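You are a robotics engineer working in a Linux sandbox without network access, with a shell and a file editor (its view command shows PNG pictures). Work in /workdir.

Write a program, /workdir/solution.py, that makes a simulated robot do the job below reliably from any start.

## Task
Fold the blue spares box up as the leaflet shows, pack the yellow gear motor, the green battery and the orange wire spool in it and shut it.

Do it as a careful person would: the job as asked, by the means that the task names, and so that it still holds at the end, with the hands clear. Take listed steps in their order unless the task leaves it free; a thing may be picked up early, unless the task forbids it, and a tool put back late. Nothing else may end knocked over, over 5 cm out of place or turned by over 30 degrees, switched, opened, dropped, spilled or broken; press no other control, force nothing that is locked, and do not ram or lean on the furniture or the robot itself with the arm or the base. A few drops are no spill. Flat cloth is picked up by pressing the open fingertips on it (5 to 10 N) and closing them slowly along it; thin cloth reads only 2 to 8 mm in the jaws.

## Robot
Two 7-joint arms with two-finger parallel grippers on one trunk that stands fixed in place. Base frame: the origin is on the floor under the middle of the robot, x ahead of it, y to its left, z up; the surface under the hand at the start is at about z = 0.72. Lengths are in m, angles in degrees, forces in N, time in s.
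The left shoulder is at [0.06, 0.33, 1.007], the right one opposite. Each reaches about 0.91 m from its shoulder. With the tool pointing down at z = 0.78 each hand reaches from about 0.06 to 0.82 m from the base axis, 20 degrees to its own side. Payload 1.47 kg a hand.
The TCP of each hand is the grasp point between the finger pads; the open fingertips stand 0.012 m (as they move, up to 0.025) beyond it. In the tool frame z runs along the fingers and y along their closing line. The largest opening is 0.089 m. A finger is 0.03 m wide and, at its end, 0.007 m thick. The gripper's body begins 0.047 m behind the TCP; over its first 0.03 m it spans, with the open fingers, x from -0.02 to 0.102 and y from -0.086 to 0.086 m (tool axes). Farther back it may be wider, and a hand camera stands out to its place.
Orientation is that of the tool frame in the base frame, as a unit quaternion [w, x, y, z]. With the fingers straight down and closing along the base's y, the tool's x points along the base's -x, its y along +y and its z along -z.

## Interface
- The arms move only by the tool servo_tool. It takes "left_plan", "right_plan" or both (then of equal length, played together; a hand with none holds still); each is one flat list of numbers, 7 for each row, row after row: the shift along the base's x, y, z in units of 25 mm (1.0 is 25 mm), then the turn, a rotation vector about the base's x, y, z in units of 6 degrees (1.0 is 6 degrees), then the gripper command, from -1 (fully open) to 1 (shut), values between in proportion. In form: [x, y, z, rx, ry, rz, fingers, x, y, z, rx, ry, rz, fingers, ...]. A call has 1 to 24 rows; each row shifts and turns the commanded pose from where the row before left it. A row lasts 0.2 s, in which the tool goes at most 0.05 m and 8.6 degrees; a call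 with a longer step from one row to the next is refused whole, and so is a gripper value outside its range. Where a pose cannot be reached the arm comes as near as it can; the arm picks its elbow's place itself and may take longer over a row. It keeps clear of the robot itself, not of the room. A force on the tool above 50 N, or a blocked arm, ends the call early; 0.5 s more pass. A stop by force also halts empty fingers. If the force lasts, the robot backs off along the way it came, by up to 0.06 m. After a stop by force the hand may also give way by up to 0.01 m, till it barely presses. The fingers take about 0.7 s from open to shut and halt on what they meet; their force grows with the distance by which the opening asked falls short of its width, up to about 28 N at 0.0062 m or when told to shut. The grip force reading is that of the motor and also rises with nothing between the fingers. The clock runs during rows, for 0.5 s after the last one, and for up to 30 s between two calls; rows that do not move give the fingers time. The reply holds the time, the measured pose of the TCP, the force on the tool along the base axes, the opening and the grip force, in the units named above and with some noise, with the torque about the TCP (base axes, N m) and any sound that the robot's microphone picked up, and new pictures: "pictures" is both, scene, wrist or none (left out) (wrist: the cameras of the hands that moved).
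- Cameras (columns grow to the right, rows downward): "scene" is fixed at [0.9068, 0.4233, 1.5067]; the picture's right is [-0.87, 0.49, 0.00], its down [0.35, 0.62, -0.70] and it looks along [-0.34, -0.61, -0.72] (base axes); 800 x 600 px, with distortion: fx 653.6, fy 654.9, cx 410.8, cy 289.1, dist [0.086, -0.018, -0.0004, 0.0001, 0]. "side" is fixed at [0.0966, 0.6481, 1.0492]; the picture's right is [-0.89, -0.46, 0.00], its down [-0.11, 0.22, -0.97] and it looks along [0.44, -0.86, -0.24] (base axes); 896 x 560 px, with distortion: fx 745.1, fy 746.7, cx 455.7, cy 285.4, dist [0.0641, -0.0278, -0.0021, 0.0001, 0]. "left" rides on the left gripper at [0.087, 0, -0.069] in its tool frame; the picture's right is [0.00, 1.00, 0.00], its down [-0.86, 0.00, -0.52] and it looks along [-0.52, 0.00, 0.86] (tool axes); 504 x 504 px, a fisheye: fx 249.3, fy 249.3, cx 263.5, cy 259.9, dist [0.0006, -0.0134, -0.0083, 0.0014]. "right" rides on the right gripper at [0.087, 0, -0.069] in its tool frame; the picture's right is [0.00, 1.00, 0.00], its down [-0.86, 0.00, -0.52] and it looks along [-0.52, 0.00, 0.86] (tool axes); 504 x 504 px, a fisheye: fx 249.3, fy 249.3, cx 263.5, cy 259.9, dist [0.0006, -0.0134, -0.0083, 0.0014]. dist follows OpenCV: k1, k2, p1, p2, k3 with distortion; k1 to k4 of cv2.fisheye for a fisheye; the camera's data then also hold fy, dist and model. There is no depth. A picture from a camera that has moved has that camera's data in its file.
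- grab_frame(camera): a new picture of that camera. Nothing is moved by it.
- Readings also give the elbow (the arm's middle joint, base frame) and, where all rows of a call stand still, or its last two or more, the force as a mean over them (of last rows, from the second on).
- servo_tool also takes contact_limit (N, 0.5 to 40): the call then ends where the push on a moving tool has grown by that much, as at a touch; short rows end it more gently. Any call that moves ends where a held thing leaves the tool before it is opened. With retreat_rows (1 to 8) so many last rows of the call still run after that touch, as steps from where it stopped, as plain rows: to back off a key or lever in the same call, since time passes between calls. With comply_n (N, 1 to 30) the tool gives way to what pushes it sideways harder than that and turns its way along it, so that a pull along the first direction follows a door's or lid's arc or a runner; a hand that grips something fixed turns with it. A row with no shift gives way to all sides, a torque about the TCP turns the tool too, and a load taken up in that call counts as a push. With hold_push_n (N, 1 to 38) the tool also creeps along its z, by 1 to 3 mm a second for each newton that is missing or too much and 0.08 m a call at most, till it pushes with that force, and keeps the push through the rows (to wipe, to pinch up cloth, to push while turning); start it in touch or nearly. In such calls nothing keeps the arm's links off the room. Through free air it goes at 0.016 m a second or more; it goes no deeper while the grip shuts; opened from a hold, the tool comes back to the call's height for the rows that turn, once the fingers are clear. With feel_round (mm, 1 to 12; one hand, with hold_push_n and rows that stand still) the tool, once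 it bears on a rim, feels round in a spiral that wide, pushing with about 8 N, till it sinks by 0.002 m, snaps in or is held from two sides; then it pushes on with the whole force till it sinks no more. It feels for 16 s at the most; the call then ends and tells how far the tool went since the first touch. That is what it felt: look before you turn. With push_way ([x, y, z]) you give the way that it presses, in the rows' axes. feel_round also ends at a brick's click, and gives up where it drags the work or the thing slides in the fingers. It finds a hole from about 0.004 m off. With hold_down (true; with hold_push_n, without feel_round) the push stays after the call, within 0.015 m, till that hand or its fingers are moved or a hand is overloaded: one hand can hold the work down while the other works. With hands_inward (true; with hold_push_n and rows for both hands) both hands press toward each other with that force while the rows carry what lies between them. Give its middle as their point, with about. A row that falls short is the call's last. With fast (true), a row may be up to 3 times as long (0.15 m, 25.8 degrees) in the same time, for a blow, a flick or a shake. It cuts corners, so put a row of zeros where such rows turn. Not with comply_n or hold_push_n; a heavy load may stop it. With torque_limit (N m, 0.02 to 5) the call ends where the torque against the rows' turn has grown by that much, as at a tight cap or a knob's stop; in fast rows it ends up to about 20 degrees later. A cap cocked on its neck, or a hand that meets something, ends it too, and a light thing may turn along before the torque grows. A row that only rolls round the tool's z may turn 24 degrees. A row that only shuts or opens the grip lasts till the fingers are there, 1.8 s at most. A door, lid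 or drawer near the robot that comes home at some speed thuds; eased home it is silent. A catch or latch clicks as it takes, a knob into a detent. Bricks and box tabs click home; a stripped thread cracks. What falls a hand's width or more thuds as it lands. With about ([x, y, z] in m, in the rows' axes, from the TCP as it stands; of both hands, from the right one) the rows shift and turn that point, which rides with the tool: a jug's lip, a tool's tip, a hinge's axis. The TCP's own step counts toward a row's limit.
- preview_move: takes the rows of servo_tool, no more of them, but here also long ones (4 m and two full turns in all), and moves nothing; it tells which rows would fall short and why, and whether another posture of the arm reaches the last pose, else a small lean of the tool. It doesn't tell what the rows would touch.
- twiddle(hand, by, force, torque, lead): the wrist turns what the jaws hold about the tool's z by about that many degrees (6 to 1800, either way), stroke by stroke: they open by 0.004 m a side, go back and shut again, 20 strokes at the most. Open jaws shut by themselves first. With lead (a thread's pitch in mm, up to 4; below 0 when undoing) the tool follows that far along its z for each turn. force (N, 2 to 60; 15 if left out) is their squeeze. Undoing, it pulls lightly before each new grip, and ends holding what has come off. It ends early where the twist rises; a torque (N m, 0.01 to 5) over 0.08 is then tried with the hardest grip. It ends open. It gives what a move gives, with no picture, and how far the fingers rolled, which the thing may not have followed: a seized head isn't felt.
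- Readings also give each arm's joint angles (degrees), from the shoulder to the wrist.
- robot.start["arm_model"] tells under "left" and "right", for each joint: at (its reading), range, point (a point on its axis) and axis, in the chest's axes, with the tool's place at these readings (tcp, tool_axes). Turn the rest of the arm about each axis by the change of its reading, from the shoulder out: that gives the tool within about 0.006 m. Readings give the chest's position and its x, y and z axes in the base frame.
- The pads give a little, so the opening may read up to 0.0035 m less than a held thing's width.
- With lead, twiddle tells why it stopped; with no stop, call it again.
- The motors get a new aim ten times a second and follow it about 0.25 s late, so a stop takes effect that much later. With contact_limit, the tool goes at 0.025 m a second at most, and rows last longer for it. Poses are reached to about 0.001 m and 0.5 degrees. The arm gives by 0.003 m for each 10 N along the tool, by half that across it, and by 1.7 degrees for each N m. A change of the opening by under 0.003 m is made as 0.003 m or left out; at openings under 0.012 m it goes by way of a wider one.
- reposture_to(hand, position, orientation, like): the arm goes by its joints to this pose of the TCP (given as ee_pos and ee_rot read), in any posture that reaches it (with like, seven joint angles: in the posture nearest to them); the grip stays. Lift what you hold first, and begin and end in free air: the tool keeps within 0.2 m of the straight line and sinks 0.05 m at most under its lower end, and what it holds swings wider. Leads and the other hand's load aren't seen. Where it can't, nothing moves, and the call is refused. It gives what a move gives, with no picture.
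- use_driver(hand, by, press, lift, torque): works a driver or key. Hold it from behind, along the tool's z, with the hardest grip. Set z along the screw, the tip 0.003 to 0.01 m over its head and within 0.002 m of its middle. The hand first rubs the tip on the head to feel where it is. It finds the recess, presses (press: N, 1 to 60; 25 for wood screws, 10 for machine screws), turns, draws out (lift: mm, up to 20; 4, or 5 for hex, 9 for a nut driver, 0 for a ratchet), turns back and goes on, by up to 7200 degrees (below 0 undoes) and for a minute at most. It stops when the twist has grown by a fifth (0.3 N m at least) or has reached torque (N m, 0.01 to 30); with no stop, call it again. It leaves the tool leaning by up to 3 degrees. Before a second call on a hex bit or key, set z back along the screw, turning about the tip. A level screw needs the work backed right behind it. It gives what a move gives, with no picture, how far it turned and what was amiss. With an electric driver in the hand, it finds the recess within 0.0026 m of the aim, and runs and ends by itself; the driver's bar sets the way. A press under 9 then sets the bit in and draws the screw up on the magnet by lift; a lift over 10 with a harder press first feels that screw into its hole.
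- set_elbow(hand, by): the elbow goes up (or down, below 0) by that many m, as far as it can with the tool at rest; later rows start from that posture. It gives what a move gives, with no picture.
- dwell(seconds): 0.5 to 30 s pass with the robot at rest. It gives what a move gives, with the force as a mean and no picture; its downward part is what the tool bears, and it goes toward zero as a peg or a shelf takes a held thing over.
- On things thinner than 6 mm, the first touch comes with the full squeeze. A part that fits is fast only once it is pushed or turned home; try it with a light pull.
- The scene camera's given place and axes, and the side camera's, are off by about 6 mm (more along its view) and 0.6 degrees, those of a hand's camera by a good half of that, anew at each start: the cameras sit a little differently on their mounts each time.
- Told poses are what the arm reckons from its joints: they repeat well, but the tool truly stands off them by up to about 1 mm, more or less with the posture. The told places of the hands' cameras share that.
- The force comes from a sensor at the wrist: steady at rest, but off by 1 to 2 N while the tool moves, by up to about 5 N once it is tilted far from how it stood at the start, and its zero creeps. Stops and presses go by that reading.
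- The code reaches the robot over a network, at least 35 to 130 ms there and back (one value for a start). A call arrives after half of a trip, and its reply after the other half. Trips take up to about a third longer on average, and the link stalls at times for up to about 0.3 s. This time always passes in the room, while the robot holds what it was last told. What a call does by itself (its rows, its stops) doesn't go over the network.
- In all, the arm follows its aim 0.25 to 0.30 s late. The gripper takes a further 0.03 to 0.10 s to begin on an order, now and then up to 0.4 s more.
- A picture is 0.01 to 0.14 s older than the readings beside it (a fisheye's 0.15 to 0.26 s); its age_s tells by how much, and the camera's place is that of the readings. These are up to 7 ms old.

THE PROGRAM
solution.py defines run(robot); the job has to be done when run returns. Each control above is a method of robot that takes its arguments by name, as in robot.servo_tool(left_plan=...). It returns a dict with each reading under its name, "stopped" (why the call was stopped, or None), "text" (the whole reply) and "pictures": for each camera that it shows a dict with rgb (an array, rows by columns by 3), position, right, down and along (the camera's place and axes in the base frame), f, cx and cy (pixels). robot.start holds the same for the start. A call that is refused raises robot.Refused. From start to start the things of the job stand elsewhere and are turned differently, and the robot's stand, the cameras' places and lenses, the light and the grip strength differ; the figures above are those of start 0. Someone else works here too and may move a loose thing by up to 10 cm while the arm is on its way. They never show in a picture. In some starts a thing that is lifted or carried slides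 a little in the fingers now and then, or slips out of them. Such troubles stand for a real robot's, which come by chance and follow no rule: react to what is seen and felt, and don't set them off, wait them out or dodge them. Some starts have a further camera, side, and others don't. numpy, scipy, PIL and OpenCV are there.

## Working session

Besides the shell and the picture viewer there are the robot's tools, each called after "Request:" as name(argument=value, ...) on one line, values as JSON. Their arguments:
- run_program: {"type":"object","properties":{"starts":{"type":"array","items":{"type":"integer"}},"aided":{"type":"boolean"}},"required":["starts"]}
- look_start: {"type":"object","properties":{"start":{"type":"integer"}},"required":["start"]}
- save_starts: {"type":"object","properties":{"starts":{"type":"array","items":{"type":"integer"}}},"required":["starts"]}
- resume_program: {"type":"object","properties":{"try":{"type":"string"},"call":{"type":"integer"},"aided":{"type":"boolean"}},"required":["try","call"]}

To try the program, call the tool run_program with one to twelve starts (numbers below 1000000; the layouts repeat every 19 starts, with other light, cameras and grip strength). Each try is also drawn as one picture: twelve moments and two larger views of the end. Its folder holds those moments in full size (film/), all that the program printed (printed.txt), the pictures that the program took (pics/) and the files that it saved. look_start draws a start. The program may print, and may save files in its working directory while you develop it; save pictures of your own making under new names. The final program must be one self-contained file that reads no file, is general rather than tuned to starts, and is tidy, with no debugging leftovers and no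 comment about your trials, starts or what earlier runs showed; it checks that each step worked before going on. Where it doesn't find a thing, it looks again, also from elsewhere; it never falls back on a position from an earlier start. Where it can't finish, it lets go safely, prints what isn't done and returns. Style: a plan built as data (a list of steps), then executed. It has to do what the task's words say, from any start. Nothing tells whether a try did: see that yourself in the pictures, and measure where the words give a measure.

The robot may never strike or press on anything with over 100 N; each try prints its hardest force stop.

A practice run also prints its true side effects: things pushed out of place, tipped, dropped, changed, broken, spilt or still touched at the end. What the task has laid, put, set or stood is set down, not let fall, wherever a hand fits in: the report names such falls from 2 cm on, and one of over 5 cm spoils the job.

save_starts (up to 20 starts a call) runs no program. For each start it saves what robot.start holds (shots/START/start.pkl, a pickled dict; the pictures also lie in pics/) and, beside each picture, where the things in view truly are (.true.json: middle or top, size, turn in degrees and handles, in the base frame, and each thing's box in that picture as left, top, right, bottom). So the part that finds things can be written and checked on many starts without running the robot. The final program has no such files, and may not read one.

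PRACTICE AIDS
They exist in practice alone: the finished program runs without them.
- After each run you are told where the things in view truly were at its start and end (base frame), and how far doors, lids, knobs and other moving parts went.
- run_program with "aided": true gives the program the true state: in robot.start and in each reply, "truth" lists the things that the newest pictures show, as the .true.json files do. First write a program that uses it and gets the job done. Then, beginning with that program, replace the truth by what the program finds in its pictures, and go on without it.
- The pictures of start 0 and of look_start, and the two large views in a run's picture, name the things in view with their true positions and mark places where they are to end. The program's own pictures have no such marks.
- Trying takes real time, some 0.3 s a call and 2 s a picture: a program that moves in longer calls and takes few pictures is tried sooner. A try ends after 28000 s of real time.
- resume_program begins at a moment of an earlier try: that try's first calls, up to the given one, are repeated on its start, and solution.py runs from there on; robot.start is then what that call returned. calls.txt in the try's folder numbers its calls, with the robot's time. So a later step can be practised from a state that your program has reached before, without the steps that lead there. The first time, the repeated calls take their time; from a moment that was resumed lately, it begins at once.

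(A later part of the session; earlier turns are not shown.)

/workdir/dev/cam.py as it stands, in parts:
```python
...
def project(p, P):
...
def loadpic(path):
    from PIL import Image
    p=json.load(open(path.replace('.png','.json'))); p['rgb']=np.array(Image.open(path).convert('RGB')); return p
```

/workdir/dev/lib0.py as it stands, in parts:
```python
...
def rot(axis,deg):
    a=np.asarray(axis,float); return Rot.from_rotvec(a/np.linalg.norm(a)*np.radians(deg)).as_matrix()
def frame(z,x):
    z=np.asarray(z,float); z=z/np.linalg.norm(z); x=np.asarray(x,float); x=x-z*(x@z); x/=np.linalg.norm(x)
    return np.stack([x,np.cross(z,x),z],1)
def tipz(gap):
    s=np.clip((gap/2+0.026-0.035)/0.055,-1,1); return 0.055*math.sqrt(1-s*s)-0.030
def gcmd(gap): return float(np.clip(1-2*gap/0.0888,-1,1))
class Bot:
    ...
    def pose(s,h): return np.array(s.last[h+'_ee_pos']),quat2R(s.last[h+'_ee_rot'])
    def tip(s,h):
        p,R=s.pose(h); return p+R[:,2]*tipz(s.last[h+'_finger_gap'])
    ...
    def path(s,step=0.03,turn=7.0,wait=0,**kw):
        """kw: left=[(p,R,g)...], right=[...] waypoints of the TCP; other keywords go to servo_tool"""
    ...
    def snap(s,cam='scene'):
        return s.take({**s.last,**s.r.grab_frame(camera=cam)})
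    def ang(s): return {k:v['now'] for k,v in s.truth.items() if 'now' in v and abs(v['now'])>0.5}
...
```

```bash
cd /workdir; ls runs/002_start0 runs/002_start0/pics; grep -v -E '^(left|right|chest|time)' runs/002_start0/printed.txt | cut -c1-220; head -c 600 runs/002_start0/calls.txt; python3 - <<'E'
from PIL import Image
import glob
fs=sorted(glob.glob('/workdir/runs/002_start0/pics/*right.png'))[-4:]
W=Image.new('RGB',(1600,1600))
for i,f in enumerate(fs): W.paste(Image.open(f).crop((130,0,400,270)).resize((800,800),Image.LANCZOS),((i%2)*800,(i//2)*800))
W.resize((1200,1200)).save('/workdir/pics/t.png')
E
```

```text
runs/002_start0:
calls.txt
film
film.png
pics
printed.txt
solution.py

runs/002_start0/pics:
000_left.json
000_left.png
000_right.json
000_right.png
000_scene.json
000_scene.png
000_side.json
000_side.png
033_right.json
033_right.png
036_right.json
036_right.png
037_side.json
037_side.png
039_right.json
039_right.png
042_right.json
042_right.png
043_side.json
043_side.png
<class 'list'> ['blue spares box', 'yellow gear motor', 'inside', 'green battery', 'orange wire spool', 'front wall', 'wall top', 'inner wall', 'left front ear', 'right front ear', 'left side', 'right side', 'back wall',
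above t=2.6 L tip[449.9 300.3 775.2] F[0.3, 0.2, 0.2] gap0.0 R tip[ 449.6 -199.9  937.8] F[0.0, -0.1, 0.3] gap88.8 
 t=3.6 L tip[449.1 299.8 729.7] F[-0.2, -0.1, -0.1] gap0.0 R tip[ 449.4 -200.3  937.8] F[0.1, 0.1, -0.2] gap88.8 
touch t=5.7 L tip[450.4 300.2 720.2] F[0.1, 0.0, 0.2] gap0.0 R tip[ 449.4 -200.2  937.8] F[0.1, 0.0, -0.1] gap88.8 STOP:stopped in row 7 (left hand): the force on the tool changed by as much as was asked; the commanded p
stopped in row 7 (left hand): the force on the tool changed by as much as was asked; the commanded pose now lies on the row's line, as far along as the tool got
zero t=6.9 L tip[450.3 300.1 720.2] F[0.1, 0.0, -0.1] gap0.0 R tip[ 449.4 -200.2  937.8] F[0.0, -0.2, -0.1] gap88.8 
zero t=8.1 L tip[450.3 300.1 720.2] F[0.1, 0.0, -0.1] gap0.0 R tip[ 449.4 -200.2  937.8] F[0.0, -0.3, -0.2] gap88.8 
deeper t=9.3 L tip[450.4 300.1 720.1] F[-0.7, 0.0, 2.4] gap0.0 R tip[ 449.3 -200.3  937.9] F[0.0, -0.2, -0.1] gap88.8 
deeper t=10.6 L tip[450.4 300.1 720.1] F[-1.9, 0.2, 5.3] gap0.0 R tip[ 449.3 -200.3  937.9] F[0.1, -0.2, -0.2] gap88.8 
deeper t=11.8 L tip[450.4 300.1 720.1] F[-3.0, 0.5, 7.6] gap0.0 R tip[ 449.2 -200.3  937.9] F[0.2, 0.0, 0.1] gap88.8 
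zero t=13.0 L tip[450.4 300.1 720.1] F[-3.1, 0.3, 7.8] gap0.0 R tip[ 449.2 -200.3  937.9] F[0.1, -0.1, 0.0] gap88.8 
zero t=14.3 L tip[450.4 300.1 720.1] F[-3.0, 0.3, 7.8] gap0.0 R tip[ 449.2 -200.3  937.9] F[0.2, -0.1, -0.1] gap88.8 
zero t=15.5 L tip[450.4 300.1 720.1] F[-3.1, 0.4, 7.8] gap0.0 R tip[ 449.2 -200.3  937.9] F[0.0, -0.2, -0.2] gap88.8 
up t=16.7 L tip[449.6 300.1 736.9] F[0.0, -0.1, 0.1] gap0.0 R tip[ 449.4 -200.2  937.8] F[0.1, -0.3, 0.1] gap88.8 
[0.4504 0.3002 0.7615] [0.4496 0.3001 0.7612]
 t=18.4 L tip[449.6 300.  730.8] F[0.1, -0.1, 0.1] gap30.0 R tip[ 449.4 -200.2  937.8] F[-0.1, -0.1, 0.0] gap88.8 
touch t=20.4 L tip[449.4 299.8 720.4] F[0.1, 0.1, 0.2] gap30.0 R tip[ 449.4 -200.2  937.8] F[-0.1, 0.0, -0.1] gap88.8 STOP:stopped in row 7 (left hand): the force on the tool changed by as much as was asked; the commande
[0.4493 0.2998 0.7451]
 t=22.0 L tip[450.  300.  734.6] F[0.0, 0.0, 0.2] gap60.0 R tip[ 449.4 -200.2  937.8] F[0.0, -0.3, 0.0] gap88.8 
touch t=24.5 L tip[450.3 300.6 720.6] F[-0.1, 0.1, 0.7] gap60.0 R tip[ 449.4 -200.2  937.8] F[0.0, -0.2, 0.0] gap88.8 STOP:stopped in row 9 (left hand): the force on the tool changed by as much as was asked; the commande
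[0.4503 0.3006 0.7414]
 t=26.1 L tip[450.4 299.6 742.9] F[0.1, -0.2, 0.1] gap88.8 R tip[ 449.4 -200.3  937.8] F[0.1, -0.2, -0.1] gap88.8 
touch t=29.4 L tip[450.4 299.2 720.3] F[-0.1, 0.0, 0.3] gap88.8 R tip[ 449.4 -200.2  937.8] F[0.2, -0.3, -0.1] gap88.8 STOP:stopped in row 14 (left hand): the force on the tool changed by as much as was asked; the comman
[0.4504 0.2992 0.7324]
touch card t=35.9 L tip[554.4  58.1 723.3] F[0.1, -0.4, 0.7] gap0.0 R tip[ 449.4 -200.2  937.8] F[0.1, -0.3, 0.0] gap88.8 STOP:stopped in row 9 (left hand): the force on the tool changed by as much as was asked; the comm
hold t=37.7 L tip[555.4  57.6 722.9] F[-4.9, 2.8, 15.3] gap0.0 R tip[ 449.1 -200.2  938. ] F[0.1, -0.4, -0.1] gap88.8 
up t=39.6 L tip[498.5  51.  878.2] F[0.0, 0.1, 0.0] gap88.8 R tip[ 449.4 -200.2  937.8] F[0.1, -0.4, -0.2] gap88.8 
 t=42.8 L tip[498.7  50.5 878.6] F[0.0, -0.2, 0.2] gap88.8 R tip[ 499.  -119.9  868.2] F[0.0, -0.6, 0.1] gap88.8 
 t=45.6 L tip[498.9  50.5 878.6] F[0.0, -0.1, -0.1] gap88.8 R tip[499.1 -89.5 874.1] F[0.5, -0.1, -0.5] gap88.8 
['stopped', 'text', 'time_s', 'left_ee_pos', 'left_ee_rot', 'left_ft_force', 'left_mean force', 'left_moment', 'left_finger_gap', 'left_grasp_force', 'left_joint angles', 'left_elbow', 'right_ee_pos', 'right_ee_rot', 'ri
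1 2.6 s servo_tool
2 3.6 s servo_tool
3 5.7 s servo_tool
4 6.9 s servo_tool
5 8.1 s servo_tool
6 9.3 s servo_tool
7 10.6 s servo_tool
8 11.8 s servo_tool
9 13.0 s servo_tool
10 14.3 s servo_tool
11 15.5 s servo_tool
12 16.7 s servo_tool
13 18.4 s servo_tool
14 20.4 s servo_tool
15 22.0 s servo_tool
16 24.5 s servo_tool
17 26.1 s servo_tool
18 29.4 s servo_tool
19 31.1 s servo_tool
20 33.5 s servo_tool
21 35.9 s servo_tool
22 37.7 s servo_tool
23 39.6 s servo_tool
24 42.8 s servo_tool
25 45.6 s servo_tool
26 45.7 s grab_frame
27 48.9 s servo_tool
28 49.0 s grab_frame
29 49.1 s grab_frame
30 51.
```

View /workdir/pics/t.png

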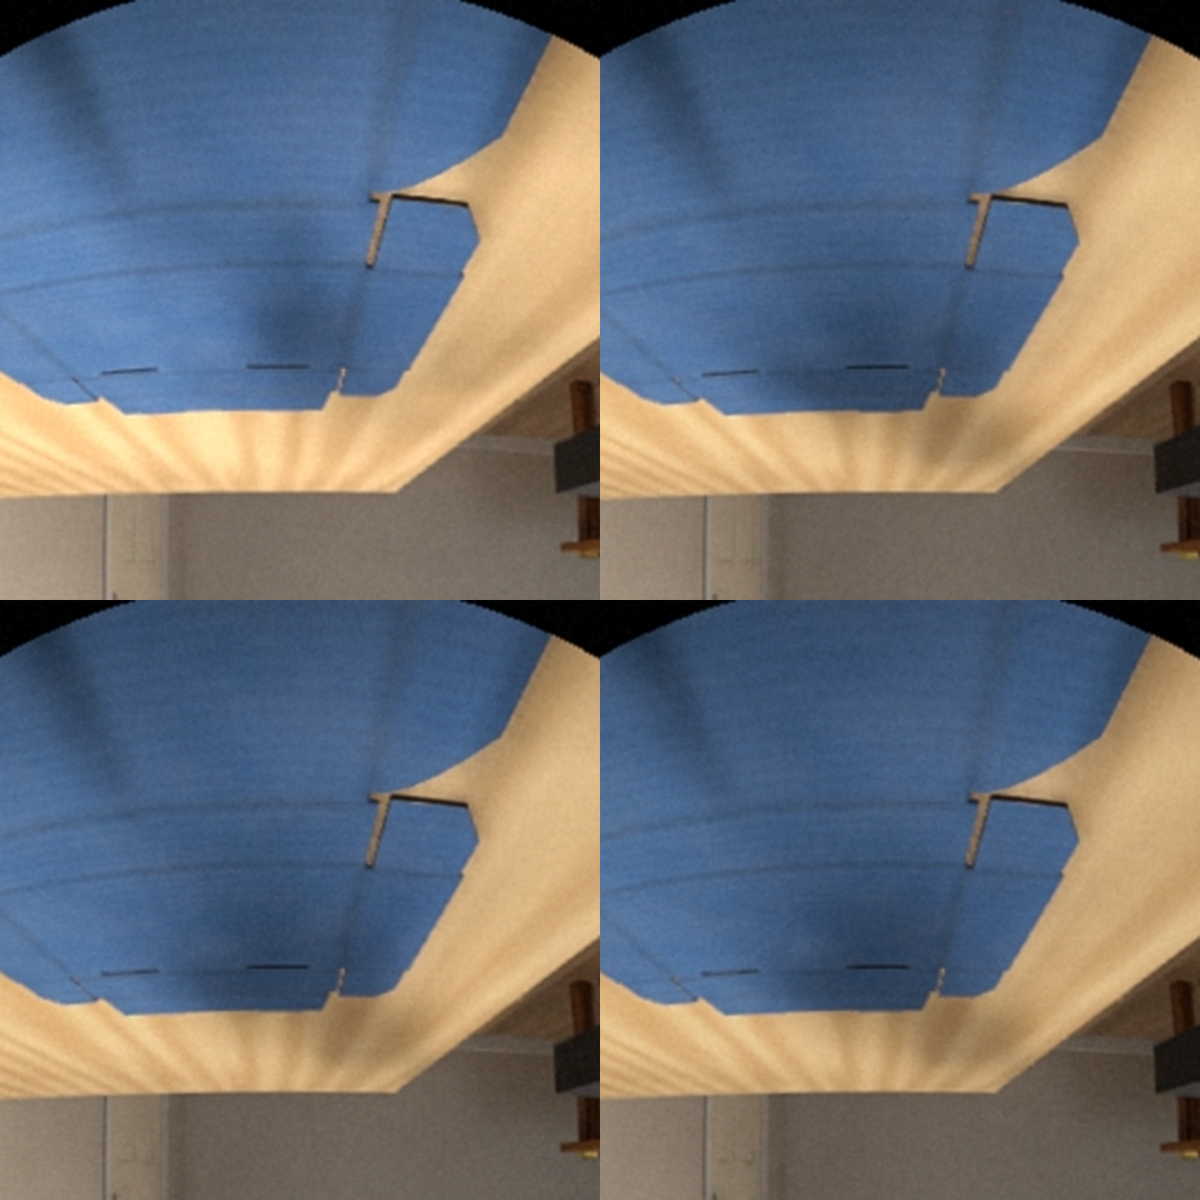

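```bash
cd /workdir; python3 - <<'E'
import sys; sys.path.insert(0,'dev')
from cam import *
from PIL import Image, ImageDraw
W=Image.new('RGB',(1500,700))
for i,n in enumerate(['033','036','039']):
    p=loadpic(f'runs/002_start0/pics/{n}_right.png')
    ys=np.arange(0.125,-0.125,-0.0005); zs=np.arange(0.30,-0.05,-0.0005)
    X,Z=np.meshgrid(0.4989+ys,0.8907+zs); P=np.stack([X,np.full_like(X,0.0505-(0.0 if i==0 else 0.012)),Z],-1)
    uv=project(p,P).astype(np.float32); o=cv2.remap(p['rgb'],uv[...,0],uv[...,1],cv2.INTER_CUBIC)
    W.paste(Image.fromarray((255*(o/255.)**0.6).astype(np.uint8)),(i*500,0))
W.save('pics/t.png')
A=Image.new('RGB',(1400,700))
for i,n in enumerate(['037','043']):
    A.paste(Image.open(f'runs/002_start0/pics/{n}_side.png').crop((200,0,550,350)).resize((700,700),Image.LANCZOS),(i*700,0))
A.save('pics/t2.png')
E
```

```text
(no output)
```

View /workdir/pics/t.png

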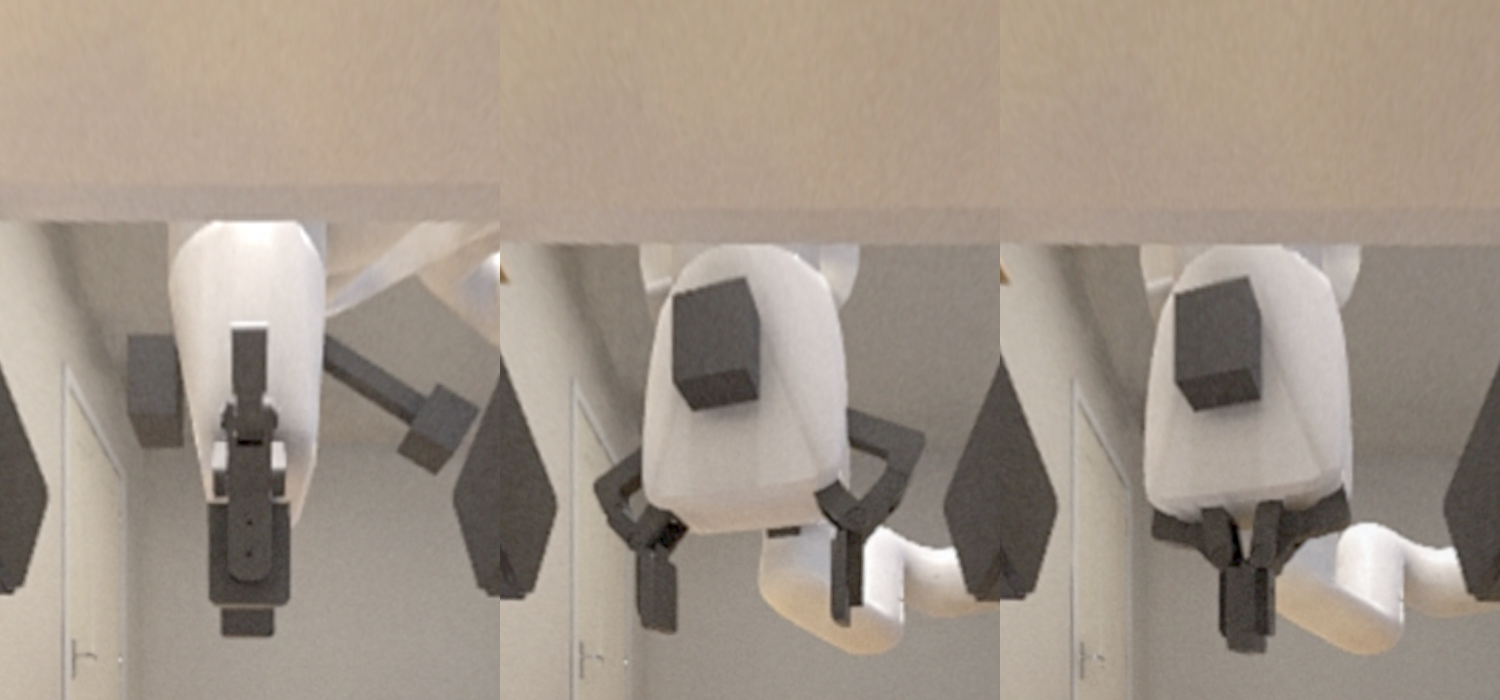

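View /workdir/pics/t2.png

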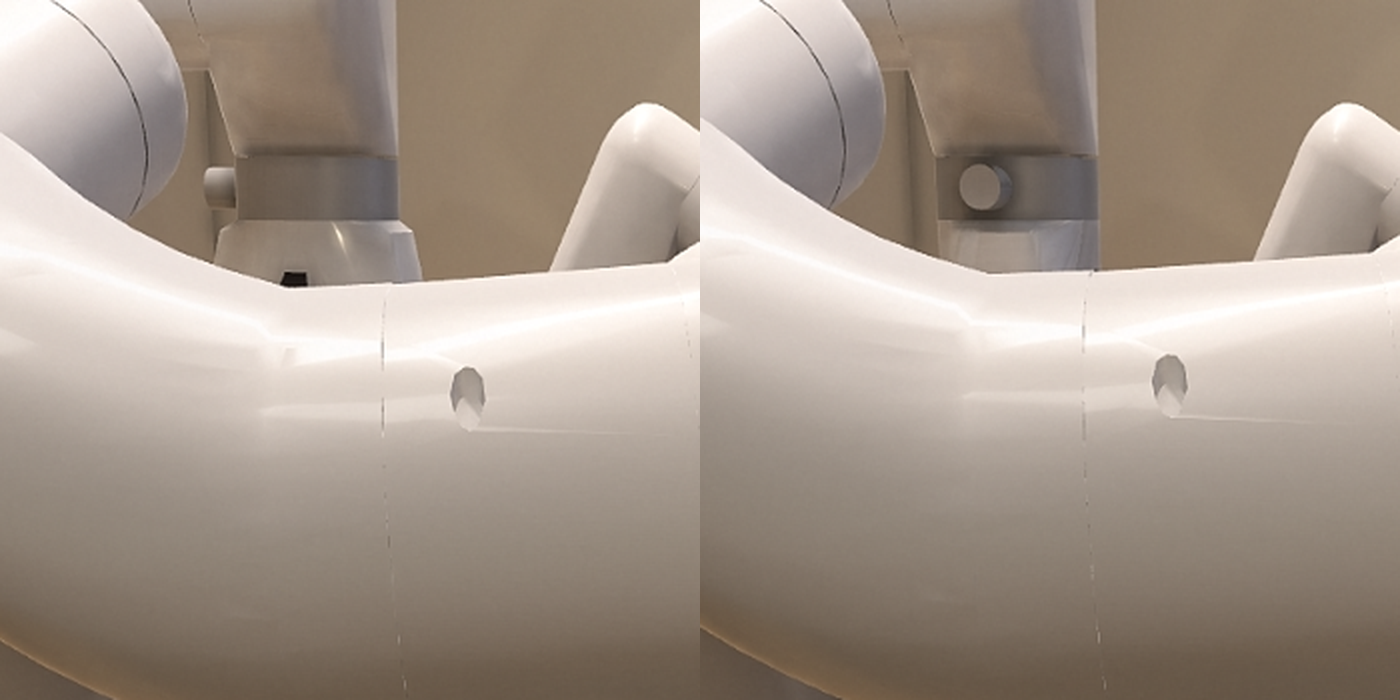

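```bash
cd /workdir
cat >> dev/lib0.py <<'E'
class Box:
    def __init__(s,b,pose=None):
        s.b=b
        if pose is None:
            t=b.truth['blue spares box']; pose=(*t['centre'][:2],t['yaw'])
        s.c=np.array([pose[0],pose[1],0.7202]); s.R=rot([0,0,1],pose[2])
    def P(s,*p): return s.c+s.R@(np.array(p,float)/1000)
    def inv(s,P): return (np.asarray(P)-s.c)@s.R*1000
    def O(s,cam,lean=(0,0),deg=0):
        """tool down, camera toward box direction cam (deg), top leaning toward box direction lean by deg"""
        R=frame([0,0,-1],[math.cos(math.radians(cam)),math.sin(math.radians(cam)),0])
        if deg: R=rot([-lean[1],lean[0],0],deg)@R
        return s.R@R
    def W(s,tip,R,gap=0.0,off=(0,0,0)):
        """waypoint putting the tool point (tip centre + off, mm) at the box point tip"""
        g=gap/1000
        return (s.P(*tip)-R@(np.array(off,float)/1000+[0,0,tipz(g)]),R,gcmd(g))
    def say(s,tag=''):
        o=s.b.last
        print(tag,*['%s%s F%s g%.0f'%(h[0].upper(),np.round(s.inv(s.b.tip(h)),1),np.round(np.array(o.get(h+'_mean force',o[h+'_ft_force']))@s.R,1),o[h+'_finger_gap']*1000) for h in H],'STOP:'+str(o['stopped'])[:70] if o['stopped'] else '',*[l for l in o['text'].split('\n') if 'sound' in l or 'heard' in l or 'short' in l])
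    def look(s,tag='',cam='scene'):
        s.b.snap(cam); t=s.b.truth['blue spares box']
        print(tag,'ANG',s.b.ang(),np.round(s.inv(t['centre'])),t['yaw'],t['tilt'])
E
cat > dev/e2.py <<'E'
def run(robot):
    b=Bot(robot); B=Box(b)
    RL=B.O(-90); RR=B.O(-90,(1,0),25)
    b.path(left=[B.W((-140,0,60),RL)],right=[B.W((62,0,60),RR)]); B.say('above')
    b.path(left=[B.W((-136,0,6),RL)],right=[B.W((62,0,12),RR)]); B.say('above')
    b.path(right=[B.W((62,0,0),RR)],step=0.002,contact_limit=2); B.say('touch')
    b.path(right=[(b.cmd['right'][0]-[0,0,0.006],None,None)],step=0.002,wait=2); B.say('press')
    b.path(left=[B.W((-136,0,-3),RL)],step=0.002,contact_limit=2); B.say('touch')
    z=B.inv(b.tip('left'))[2]+0.5
    b.path(left=[B.W((-136,0,z),RL)],wait=1); B.say()
    b.path(left=[B.W((-120,0,z),RL)],step=0.001,contact_limit=2); B.say('edge')
    x0=B.inv(b.tip('left'))[0]
    r=39.7
    def arc(a,d=1.0):
        a=math.radians(a); return B.W((x0+r-(r-d)*math.cos(a),0,z+(r-d)*math.sin(a)),RL)
    for a in (0,3,6,10,20,30):
        b.path(left=[arc(a)],step=0.002,wait=3); B.say(f'a{a}')
        if a in(6,30): B.look()
    b.path(left=[B.W((-136,0,z+20),RL)],step=0.004,wait=3); B.say('rel'); B.look()
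    b.path(left=[B.W((-136,0,z+2),RL)],step=0.004)
    b.path(left=[B.W((-118,0,z+8),RL)],step=0.004,wait=2); B.say(); B.look()
    def face(a,rho=28):
        a=math.radians(a); u=np.array([-math.cos(a),math.sin(a)]); n=np.array([-math.sin(a),-math.cos(a)])
        q=np.array([-81.5,1.5])+rho*u+1.5*n
        return B.W((q[0]-6.5,0,q[1]),RL)
    for a in (100,115,130,145):
        b.path(left=[face(k) for k in range(70,a+1,5)],wait=3); B.say(f'f{a}'); B.look()
        b.path(left=[face(k) for k in range(a,69,-5)]+[B.W((-135,0,25),RL)],wait=3); B.look('rel')
    robot.dwell(seconds=10); B.look('10s')
    robot.dwell(seconds=30); B.look('40s')
E
cat dev/lib0.py dev/e2.py > solution.py
```

```text
(no output)
```

Request:
run_program(starts=[8], aided=true)

```text
start 8: the program ran to its end; ended at 100 s after 40 calls; force stops 0; side effects: spares is still touched; picture: runs/003_start8/film.png
truly, at the start (base frame, m): blue spares box middle [0.363, 0.038, 0.721], turned -92.0 degrees; yellow gear motor middle [0.534, -0.153, 0.735], turned -176.0 degrees; blue spares box inside top [0.364, 0.038, 0.723], turned -92.0 degrees; green battery middle [0.448, -0.156, 0.733], turned 94.0 degrees; orange wire spool middle [0.361, -0.162, 0.738], turned 94.0 degrees; blue spares box left back ear middle [0.448, 0.137, 0.721], turned to 0.0 degrees (shut 90.0, open 0.0); blue spares box back wall middle [0.445, 0.035, 0.721], turned to -0.0 degrees (shut 90.0, open 0.0); blue spares box left lid wing middle [0.528, 0.124, 0.721], turned to 0.0 degrees (shut 90.0, open 0.0); blue spares box lid middle [0.522, 0.032, 0.721], turned to -0.0 degrees (shut 90.0, open 0.0); blue spares box left side middle [0.367, 0.14, 0.721], turned to 0.0 degrees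 (shut 90.0, open 0.0); blue spares box lid flap middle [0.594, 0.029, 0.721], turned to 0.0 degrees (shut 90.0, open 0.0); blue spares box right back ear middle [0.441, -0.067, 0.721], turned to 0.0 degrees (shut 90.0, open 0.0); blue spares box right lid wing middle [0.521, -0.06, 0.721], turned to 0.0 degrees (shut 90.0, open 0.0); blue spares box left front ear middle [0.283, 0.143, 0.721], turned to -0.0 degrees (shut 90.0, open 0.0); blue spares box front wall middle [0.281, 0.041, 0.721], turned to -0.0 degrees (shut 90.0, open 0.0); blue spares box right side middle [0.359, -0.064, 0.721], turned to 0.0 degrees (shut 90.0, open 0.0)
truly, at the end (base frame, m): blue spares box middle [0.363, 0.038, 0.721], turned -92.0 degrees; yellow gear motor middle [0.534, -0.153, 0.735], turned -176.0 degrees; blue spares box inside top [0.365, 0.038, 0.723], turned -92.0 degrees; green battery middle [0.448, -0.156, 0.733], turned 94.0 degrees; orange wire spool middle [0.361, -0.162, 0.738], turned 94.0 degrees; blue spares box right side middle [0.36, -0.064, 0.722], turned to 0.1 degrees (shut 90.0, open 0.0); blue spares box left side middle [0.366, 0.14, 0.722], turned to 0.0 degrees (shut 90.0, open 0.0); blue spares box right back ear middle [0.441, -0.066, 0.722], turned to 0.0 degrees (shut 90.0, open 0.0); blue spares box right front ear middle [0.276, -0.061, 0.722], turned to -0.0 degrees (shut 90.0, open 0.0); blue spares box left back ear middle [0.448, 0.137, 0.722], turned to 0.0 degrees (shut 90.0, open 0.0); blue spares box left front ear middle [0.283, 0.143, 0.722], turned to 0.0 degrees (shut 90.0, open 0.0); blue spares box back wall middle [0.445, 0.035, 0.722], turned to 0.0 degrees (shut 90.0, open 0.0); blue spares box front wall middle [0.281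, 0.041, 0.722], turned to 0.0 degrees (shut 90.0, open 0.0); blue spares box wall top middle [0.257, 0.041, 0.722], turned to -0.0 degrees (shut 90.0, open 0.0); picking tray middle [0.446, -0.157, 0.724], turned 94.0 degrees; blue spares box inner wall middle [0.233, 0.042, 0.722], turned to -0.0 degrees (shut 90.0, open 0.0)
truly, parts that move: blue spares box left back ear turns from 90 (shut) to 0 (open) degrees: 0 at the start, 0 to 0 on the way, 0 at the end; blue spares box back wall turns from 90 (shut) to 0 (open) degrees: -0 at the start, -0 to 0.1 on the way, 0 at the end; blue spares box left lid wing turns from 90 (shut) to 0 (open) degrees: 0 at the start, 0 to 0 on the way, 0 at the end; blue spares box lid turns from 90 (shut) to 0 (open) degrees: -0 at the start, -0 to -0 on the way, -0 at the end; blue spares box left side turns from 90 (shut) to 0 (open) degrees: 0 at the start, 0 to 0 on the way, 0 at the end; blue spares box lid flap turns from 90 (shut) to 0 (open) degrees: 0 at the start, 0 to 0 on the way, 0 at the end; blue spares box right back ear turns from 90 (shut) to 0 (open) degrees: 0 at the start, 0 to 0.1 on the way, 0 at the end; blue spares box right lid wing turns from 90 (shut) to 0 (open) degrees: 0 at the start, 0 to 0 on the way, 0 at the end
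above L[-140.1    0.8   59.4] F[-0.1 -0.3  0. ] g0 R[61.9 -0.1 59.4] F[-2.5  1.2 -0.1] g0 
above L[-135.8    1.1    6.1] F[-0.3 -0.1  0. ] g0 R[62.1  0.4 11.2] F[-1.6  1.  -0.3] g0 
touch L[-135.8    0.7    6. ] F[ 0.1  0.  -0.1] g0 R[62.3  0.2  4.7] F[-1.3  1.4  0.2] g0 STOP:stopped in row 6 (right hand): the force on the tool changed by as muc
press L[-135.8    0.6    6. ] F[ 0.1  0.  -0. ] g0 R[62.2  0.4  3.3] F[ 2.  -1.8 13.4] g0 
touch L[-135.4   -0.2    0. ] F[-0.   0.1  0.1] g0 R[62.3  0.4  4.1] F[-0.4  0.8  3.3] g0 STOP:stopped in row 5 (left hand): the force on the tool changed by as much
 L[-136.3    0.2   -0.1] F[-0.   0.1  0. ] g0 R[62.3  0.4  4.1] F[-0.7  0.7  3.2] g0 
edge L[-128.4    1.     0. ] F[0.1 0.  0.1] g0 R[62.5  0.4  4.4] F[-0.8  1.3  0.9] g0 STOP:stopped in row 10 (left hand): the force on the tool changed by as muc
a0 L[-127.5    0.2    1.7] F[-1.   0.3  1.8] g0 R[62.4  0.4  4.4] F[-1.1  1.3  0.6] g0 
a3 L[-127.4    0.2    2.8] F[ 0.1  0.  -0.1] g0 R[62.4  0.4  4.4] F[-1.2  1.3  0.6] g0 
a6 L[-127.4   -0.     4.1] F[ 0.  0. -0.] g0 R[62.4  0.4  4.4] F[-1.3  1.2  0.6] g0 
 ANG {} [0. 0. 2.] -92.0 0
a10 L[-127.5   -0.1    8. ] F[ 0.  -0.  -0.1] g0 R[62.4  0.4  4.4] F[-1.3  1.2  0.7] g0 
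a20 L[-125.2   -0.2   13.7] F[-0.1  0.1  0. ] g0 R[62.3  0.4  4.4] F[-1.4  1.2  0.7] g0 
a30 L[-122.4    0.1   19.7] F[-0.1  0.2  0. ] g0 R[62.3  0.5  4.4] F[-1.4  1.2  0.7] g0 
 ANG {} [0. 0. 2.] -92.0 0
rel L[-136.4   -0.1   20.6] F[-0.1  0.1  0.1] g0 R[62.3  0.4  4.4] F[-1.3  1.2  0.7] g0 
 ANG {} [0. 0. 2.] -92.0 0
 L[-118.2    0.5    8.8] F[ 0. -0.  0.] g0 R[62.3  0.5  4.4] F[-1.5  1.2  0.7] g0 
 ANG {} [0. 0. 2.] -92.0 0
f100 L[-84.5  -0.4  29.4] F[ 0.  0. -0.] g0 R[62.3  0.5  4.4] F[-1.5  1.3  0.7] g0 
 ANG {} [0. 0. 2.] -92.0 0
rel ANG {} [0. 0. 2.] -92.0 0
f115 L[-78.1  -0.   27.6] F[-0.2  0.  -0. ] g0 R[62.3  0.5  4.4] F[-1.6  1.2  0.7] g0 
 ANG {} [0. 0. 2.] -92.0 0
rel ANG {} [0. 0. 2.] -92.0 0
f130 L[-71.7  -0.2  23.8] F[-0.2 -0.1  0. ] g0 R[62.3  0.4  4.4] F[-1.5  1.   0.7] g0 
 ANG {} [0. 0. 2.] -92.0 0
rel ANG {} [0. 0. 2.] -92.0 0
f145 L[-66.2  -0.2  18.7] F[-0.1 -0.1 -0. ] g0 R[62.3  0.4  4.4] F[-1.6  1.2  0.7] g0 
 ANG {} [0. 0. 1.] -92.0 0
rel ANG {} [0. 0. 1.] -92.0 0
10s ANG {} [0. 0. 1.] -92.0 0
40s ANG {} [0. 0. 1.] -92.0 0
```

```bash
cd /workdir; cat > last.sh <<'E'
#!/bin/bash
d=$(ls -d /workdir/runs/* | sort -t/ -k4 -n | tail -1); echo $d; tail -${1:-70} $d/printed.txt | cut -c1-${2:-260}
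E
chmod +x last.sh; ./last.sh
```

```text
/workdir/runs/003_start8
above L[-140.1    0.8   59.4] F[-0.1 -0.3  0. ] g0 R[61.9 -0.1 59.4] F[-2.5  1.2 -0.1] g0 
above L[-135.8    1.1    6.1] F[-0.3 -0.1  0. ] g0 R[62.1  0.4 11.2] F[-1.6  1.  -0.3] g0 
touch L[-135.8    0.7    6. ] F[ 0.1  0.  -0.1] g0 R[62.3  0.2  4.7] F[-1.3  1.4  0.2] g0 STOP:stopped in row 6 (right hand): the force on the tool changed by as muc
press L[-135.8    0.6    6. ] F[ 0.1  0.  -0. ] g0 R[62.2  0.4  3.3] F[ 2.  -1.8 13.4] g0 
touch L[-135.4   -0.2    0. ] F[-0.   0.1  0.1] g0 R[62.3  0.4  4.1] F[-0.4  0.8  3.3] g0 STOP:stopped in row 5 (left hand): the force on the tool changed by as much
 L[-136.3    0.2   -0.1] F[-0.   0.1  0. ] g0 R[62.3  0.4  4.1] F[-0.7  0.7  3.2] g0 
edge L[-128.4    1.     0. ] F[0.1 0.  0.1] g0 R[62.5  0.4  4.4] F[-0.8  1.3  0.9] g0 STOP:stopped in row 10 (left hand): the force on the tool changed by as muc
a0 L[-127.5    0.2    1.7] F[-1.   0.3  1.8] g0 R[62.4  0.4  4.4] F[-1.1  1.3  0.6] g0 
a3 L[-127.4    0.2    2.8] F[ 0.1  0.  -0.1] g0 R[62.4  0.4  4.4] F[-1.2  1.3  0.6] g0 
a6 L[-127.4   -0.     4.1] F[ 0.  0. -0.] g0 R[62.4  0.4  4.4] F[-1.3  1.2  0.6] g0 
 ANG {} [0. 0. 2.] -92.0 0
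a10 L[-127.5   -0.1    8. ] F[ 0.  -0.  -0.1] g0 R[62.4  0.4  4.4] F[-1.3  1.2  0.7] g0 
a20 L[-125.2   -0.2   13.7] F[-0.1  0.1  0. ] g0 R[62.3  0.4  4.4] F[-1.4  1.2  0.7] g0 
a30 L[-122.4    0.1   19.7] F[-0.1  0.2  0. ] g0 R[62.3  0.5  4.4] F[-1.4  1.2  0.7] g0 
 ANG {} [0. 0. 2.] -92.0 0
rel L[-136.4   -0.1   20.6] F[-0.1  0.1  0.1] g0 R[62.3  0.4  4.4] F[-1.3  1.2  0.7] g0 
 ANG {} [0. 0. 2.] -92.0 0
 L[-118.2    0.5    8.8] F[ 0. -0.  0.] g0 R[62.3  0.5  4.4] F[-1.5  1.2  0.7] g0 
 ANG {} [0. 0. 2.] -92.0 0
f100 L[-84.5  -0.4  29.4] F[ 0.  0. -0.] g0 R[62.3  0.5  4.4] F[-1.5  1.3  0.7] g0 
 ANG {} [0. 0. 2.] -92.0 0
rel ANG {} [0. 0. 2.] -92.0 0
f115 L[-78.1  -0.   27.6] F[-0.2  0.  -0. ] g0 R[62.3  0.5  4.4] F[-1.6  1.2  0.7] g0 
 ANG {} [0. 0. 2.] -92.0 0
rel ANG {} [0. 0. 2.] -92.0 0
f130 L[-71.7  -0.2  23.8] F[-0.2 -0.1  0. ] g0 R[62.3  0.4  4.4] F[-1.5  1.   0.7] g0 
 ANG {} [0. 0. 2.] -92.0 0
rel ANG {} [0. 0. 2.] -92.0 0
f145 L[-66.2  -0.2  18.7] F[-0.1 -0.1 -0. ] g0 R[62.3  0.4  4.4] F[-1.6  1.2  0.7] g0 
 ANG {} [0. 0. 1.] -92.0 0
rel ANG {} [0. 0. 1.] -92.0 0
10s ANG {} [0. 0. 1.] -92.0 0
40s ANG {} [0. 0. 1.] -92.0 0
```

```bash
cd /workdir; cat > dev/e2.py <<'E'
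def run(robot):
    b=Bot(robot); B=Box(b)
    RL=B.O(-90,(-1,0),5); RR=B.O(-90,(1,0),25)
    G=70; sg=np.sign(RL[:,1]@B.R[:,0]); off=(0,-sg*G/2,0)
    L=lambda x,z:B.W((x,0,z),RL,G,off)
    def pad():
        p,R=b.pose('left'); g=b.last['left_finger_gap']; return B.inv(p+R@[0,-sg*g/2,tipz(g)])
    b.path(left=[L(-130,60)],right=[B.W((62,0,60),RR)])
    b.path(left=[L(-127,6)],right=[B.W((62,0,12),RR)])
    b.path(right=[B.W((62,0,0),RR)],step=0.002,contact_limit=2); B.say('touch')
    b.path(right=[(None,None,None)],wait=5,hold_push_n=15,hold_down=True); B.say('press')
    b.path(left=[L(-127,-3)],step=0.002,contact_limit=2); B.say('touch'); print(pad())
    z=pad()[2]+0.5
    b.path(left=[L(-127,z)],wait=1)
    b.path(left=[L(-115,z)],step=0.001,contact_limit=2); B.say('edge'); print(pad())
    x0=pad()[0]
    r=39.7
    def arc(a,d=1.0):
        a=math.radians(a); return L(x0+r-(r-d)*math.cos(a),z+(r-d)*math.sin(a))
    for a in (0,3,6,10,20,30):
        b.path(left=[arc(a)],step=0.002,wait=3); B.say(f'a{a} {np.round(pad(),1)}')
        if a in(6,30): B.look()
    b.path(left=[L(-128,z+20)],step=0.004,wait=3); B.look('rel')
E
cat dev/lib0.py dev/e2.py > solution.py
```

```text
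(no output)
```

Request:
run_program(starts=[8], aided=true)

```text
start 8: the program ran to its end; ended at 24 s after 17 calls; force stops 0; side effects: spares is still touched; picture: runs/004_start8/film.png
truly, at the start (base frame, m): blue spares box middle [0.363, 0.038, 0.721], turned -92.0 degrees; yellow gear motor middle [0.534, -0.153, 0.735], turned -176.0 degrees; blue spares box inside top [0.364, 0.038, 0.723], turned -92.0 degrees; green battery middle [0.448, -0.156, 0.733], turned 94.0 degrees; orange wire spool middle [0.361, -0.162, 0.738], turned 94.0 degrees; blue spares box left back ear middle [0.448, 0.137, 0.721], turned to 0.0 degrees (shut 90.0, open 0.0); blue spares box back wall middle [0.445, 0.035, 0.721], turned to -0.0 degrees (shut 90.0, open 0.0); blue spares box left lid wing middle [0.528, 0.124, 0.721], turned to 0.0 degrees (shut 90.0, open 0.0); blue spares box lid middle [0.522, 0.032, 0.721], turned to -0.0 degrees (shut 90.0, open 0.0); blue spares box left side middle [0.367, 0.14, 0.721], turned to 0.0 degrees (shut 90.0, open 0.0); blue spares box lid flap middle [0.594, 0.029, 0.721], turned to 0.0 degrees (shut 90.0, open 0.0); blue spares box right back ear middle [0.441, -0.067, 0.721], turned to 0.0 degrees (shut 90.0, open 0.0); blue spares box right lid wing middle [0.521, -0.06, 0.721], turned to 0.0 degrees (shut 90.0, open 0.0); blue spares box left front ear middle [0.283, 0.143, 0.721], turned to -0.0 degrees (shut 90.0, open 0.0); blue spares box front wall middle [0.281, 0.041, 0.721], turned to -0.0 degrees (shut 90.0, open 0.0); blue spares box right side middle [0.359, -0.064, 0.721], turned to 0.0 degrees (shut 90.0, open 0.0)
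truly, at the end (base frame, m): blue spares box middle [0.364, 0.04, 0.721], turned -92.0 degrees; yellow gear motor middle [0.534, -0.153, 0.735], turned -176.0 degrees; blue spares box inside top [0.366, 0.04, 0.723], turned -92.0 degrees; green battery middle [0.448, -0.156, 0.733], turned 94.0 degrees; orange wire spool middle [0.361, -0.162, 0.738], turned 94.0 degrees; blue spares box right side middle [0.36, -0.062, 0.721], turned to 0.1 degrees (shut 90.0, open 0.0); blue spares box left side middle [0.368, 0.142, 0.722], turned to -0.0 degrees (shut 90.0, open 0.0); blue spares box right back ear middle [0.442, -0.064, 0.722], turned to 0.1 degrees (shut 90.0, open 0.0); blue spares box left front ear middle [0.284, 0.145, 0.722], turned to 0.0 degrees (shut 90.0, open 0.0); blue spares box right front ear middle [0.277, -0.059, 0.722], turned to 0.0 degrees (shut 90.0, open 0.0); blue spares box left back ear middle [0.449, 0.139, 0.722], turned to 0.1 degrees (shut 90.0, open 0.0); blue spares box back wall middle [0.446, 0.037, 0.721], turned to 0.1 degrees (shut 90.0, open 0.0); blue spares box front wall middle [0.282, 0.043, 0.722], turned to 0.0 degrees (shut 90.0, open 0.0); blue spares box wall top middle [0.258, 0.044, 0.722], turned to -0.0 degrees (shut 90.0, open 0.0); blue spares box inner wall middle [0.234, 0.045, 0.722], turned to -0.0 degrees (shut 90.0, open 0.0); picking tray middle [0.446, -0.157, 0.724], turned 94.0 degrees
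truly, parts that move: blue spares box left back ear turns from 90 (shut) to 0 (open) degrees: 0 at the start, 0 to 0.1 on the way, 0.1 at the end; blue spares box back wall turns from 90 (shut) to 0 (open) degrees: -0 at the start, -0 to 0.1 on the way, 0.1 at the end; blue spares box left lid wing turns from 90 (shut) to 0 (open) degrees: 0 at the start, 0 to 0 on the way, 0 at the end; blue spares box lid turns from 90 (shut) to 0 (open) degrees: -0 at the start, -0 to -0 on the way, -0 at the end; blue spares box left side turns from 90 (shut) to 0 (open) degrees: 0 at the start, -0.1 to 0 on the way, -0 at the end; blue spares box lid flap turns from 90 (shut) to 0 (open) degrees: 0 at the start, 0 to 0 on the way, 0 at the end; blue spares box right back ear turns from 90 (shut) to 0 (open) degrees: 0 at the start, 0 to 0.1 on the way, 0.1 at the end; blue spares box right lid wing turns from 90 (shut) to 0 (open) degrees: 0 at the start, 0 to 0 on the way, 0 at the end
touch L[-92.3  -0.7   8.7] F[0.2 0.1 0.3] g70 R[62.4 -0.   4.6] F[-1.3  1.3  0.8] g0 STOP:stopped in row 5 (right hand): the force on the tool changed by as muc
press L[-92.2  -0.8   8.8] F[0.1 0.1 0.2] g70 R[60.8  0.8  3.3] F[ 3. -1. 13.] g0 
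touch L[-91.8  -1.4   3.4] F[0.2 0.1 0.6] g70 R[60.7  0.8  3.3] F[ 2.8 -1.1 14.9] g0 STOP:stopped in row 5 (left hand): the force on the tool changed by as much
[-126.76959546   -1.59666782    0.61770621]
edge L[-87.8   1.4   5.4] F[-1.  -0.3  3. ] g70 R[60.6  0.9  3.3] F[ 2.6 -1.  14.7] g0 STOP:stopped in row 6 (left hand): the force on the tool changed by as much
[-122.89692302    1.26349946    2.38332605]
a0 [-122.8    1.2    2.4] L[-87.6   1.    5.4] F[-1.6  1.1  4.8] g71 R[60.6  0.9  3.3] F[ 2.6 -0.9 14.7] g0 
a3 [-122.5    0.5    2.9] L[-87.5   0.3   5.9] F[-0.2  1.5  2.8] g70 R[60.5  1.   3.3] F[ 2.5 -0.9 14.7] g0 
a6 [-122.    -0.4    3.4] L[-87.1  -0.5   6.4] F[-0.3 -0.1  1. ] g70 R[60.3  1.   3.3] F[ 2.3 -0.8 14.6] g0 
 ANG {} [-2.  1.  1.] -92.0 0
a10 [-121.6   -0.7    6.4] L[-86.7  -0.8   9.4] F[0.2 0.1 0.2] g70 R[60.3  1.1  3.3] F[ 3.1 -1.1 15.2] g0 
a20 [-119.7   -0.4   12.6] L[-84.8  -0.5  15.6] F[0.1 0.1 0.3] g70 R[60.3  1.1  3.4] F[ 2.8 -1.1 15. ] g0 
a30 [-118.    -0.3   18.4] L[-83.1  -0.5  21.4] F[-0.   0.2  0.1] g70 R[60.2  1.1  3.4] F[ 2.6 -1.  14.9] g0 
 ANG {} [-2.  1.  1.] -92.0 0
rel ANG {} [-2.  1.  1.] -92.0 0
```

```bash
cd /workdir; cat > dev/e3.py <<'E'
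def run(robot):
    b=Bot(robot); B=Box(b)
    def touch(h,W,Wd):
        b.path(**{h:[W]},wait=1); b.path(**{h:[Wd]},step=0.001,contact_limit=1.0)
        r=b.pose(h); g=b.last[h+'_finger_gap']; st=b.last['stopped']
        b.path(**{h:[W]}); return r,g,st
    # support function on the table
    c=np.array([0.36,0.30,0.7202]); b.path(left=[(c+[0,0,.08],frame([0,0,-1],[-1,0,0]),1.0)])
    for ax,degs in (([1,0,0],(0,-10,-20,-30,-45,-55)),([0,1,0],(-10,-20,-30,-45,10,20,30))):
        out=[]
        for d in degs:
            R=rot(ax,d)@frame([0,0,-1],[-1,0,0]); t=R[:,2]*tipz(0)
            b.path(left=[(c+[0,0,.03]-t,R,1.0)])
            (p,Rm),g,st=touch('left',(c+[0,0,.016]-t,R,1.0),(c+[0,0,-.004]-t,R,1.0))
            out.append((d,round(float((p+Rm[:,2]*tipz(g))[2]-c[2])*1000,2)))
        print(ax,out)
    RR=B.O(-90,(1,0),25)
    b.path(right=[B.W((62,0,60),RR)]); b.path(right=[B.W((62,0,12),RR)])
    b.path(right=[B.W((62,0,0),RR)],step=0.002,contact_limit=2)
    b.path(right=[(None,None,None)],wait=5,hold_push_n=15,hold_down=True); B.look()
    for name,RL,G,off,xs in (('back',B.O(-90),0,(0,0,0),np.arange(-133,-122,0.8)),('narrow',B.O(180),0,(0,0,0),np.arange(-141,-130,0.8)),('pad',B.O(-90,(-1,0),4),70,(0,1,0),np.arange(-126,-117,0.8))):
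        sg=np.sign(RL[:,1]@B.R[:,0]); o=np.array(off)*-sg*G/2
        b.path(left=[B.W((xs[0],0,30),RL,G,o)]); out=[]
        for x in xs:
            (p,R),g,st=touch('left',B.W((x,0,6),RL,G,o),B.W((x,0,-3),RL,G,o))
            q=B.inv(p+R@[0,o[1]/1000,tipz(g)]); out.append('%.1f:%.1f'%(q[0],q[2]))
        print(name,*out); B.look()
        b.path(left=[B.W((xs[0],0,30),RL,G,o)])
E
cat dev/lib0.py dev/e3.py > solution.py
```

```text
(no output)
```

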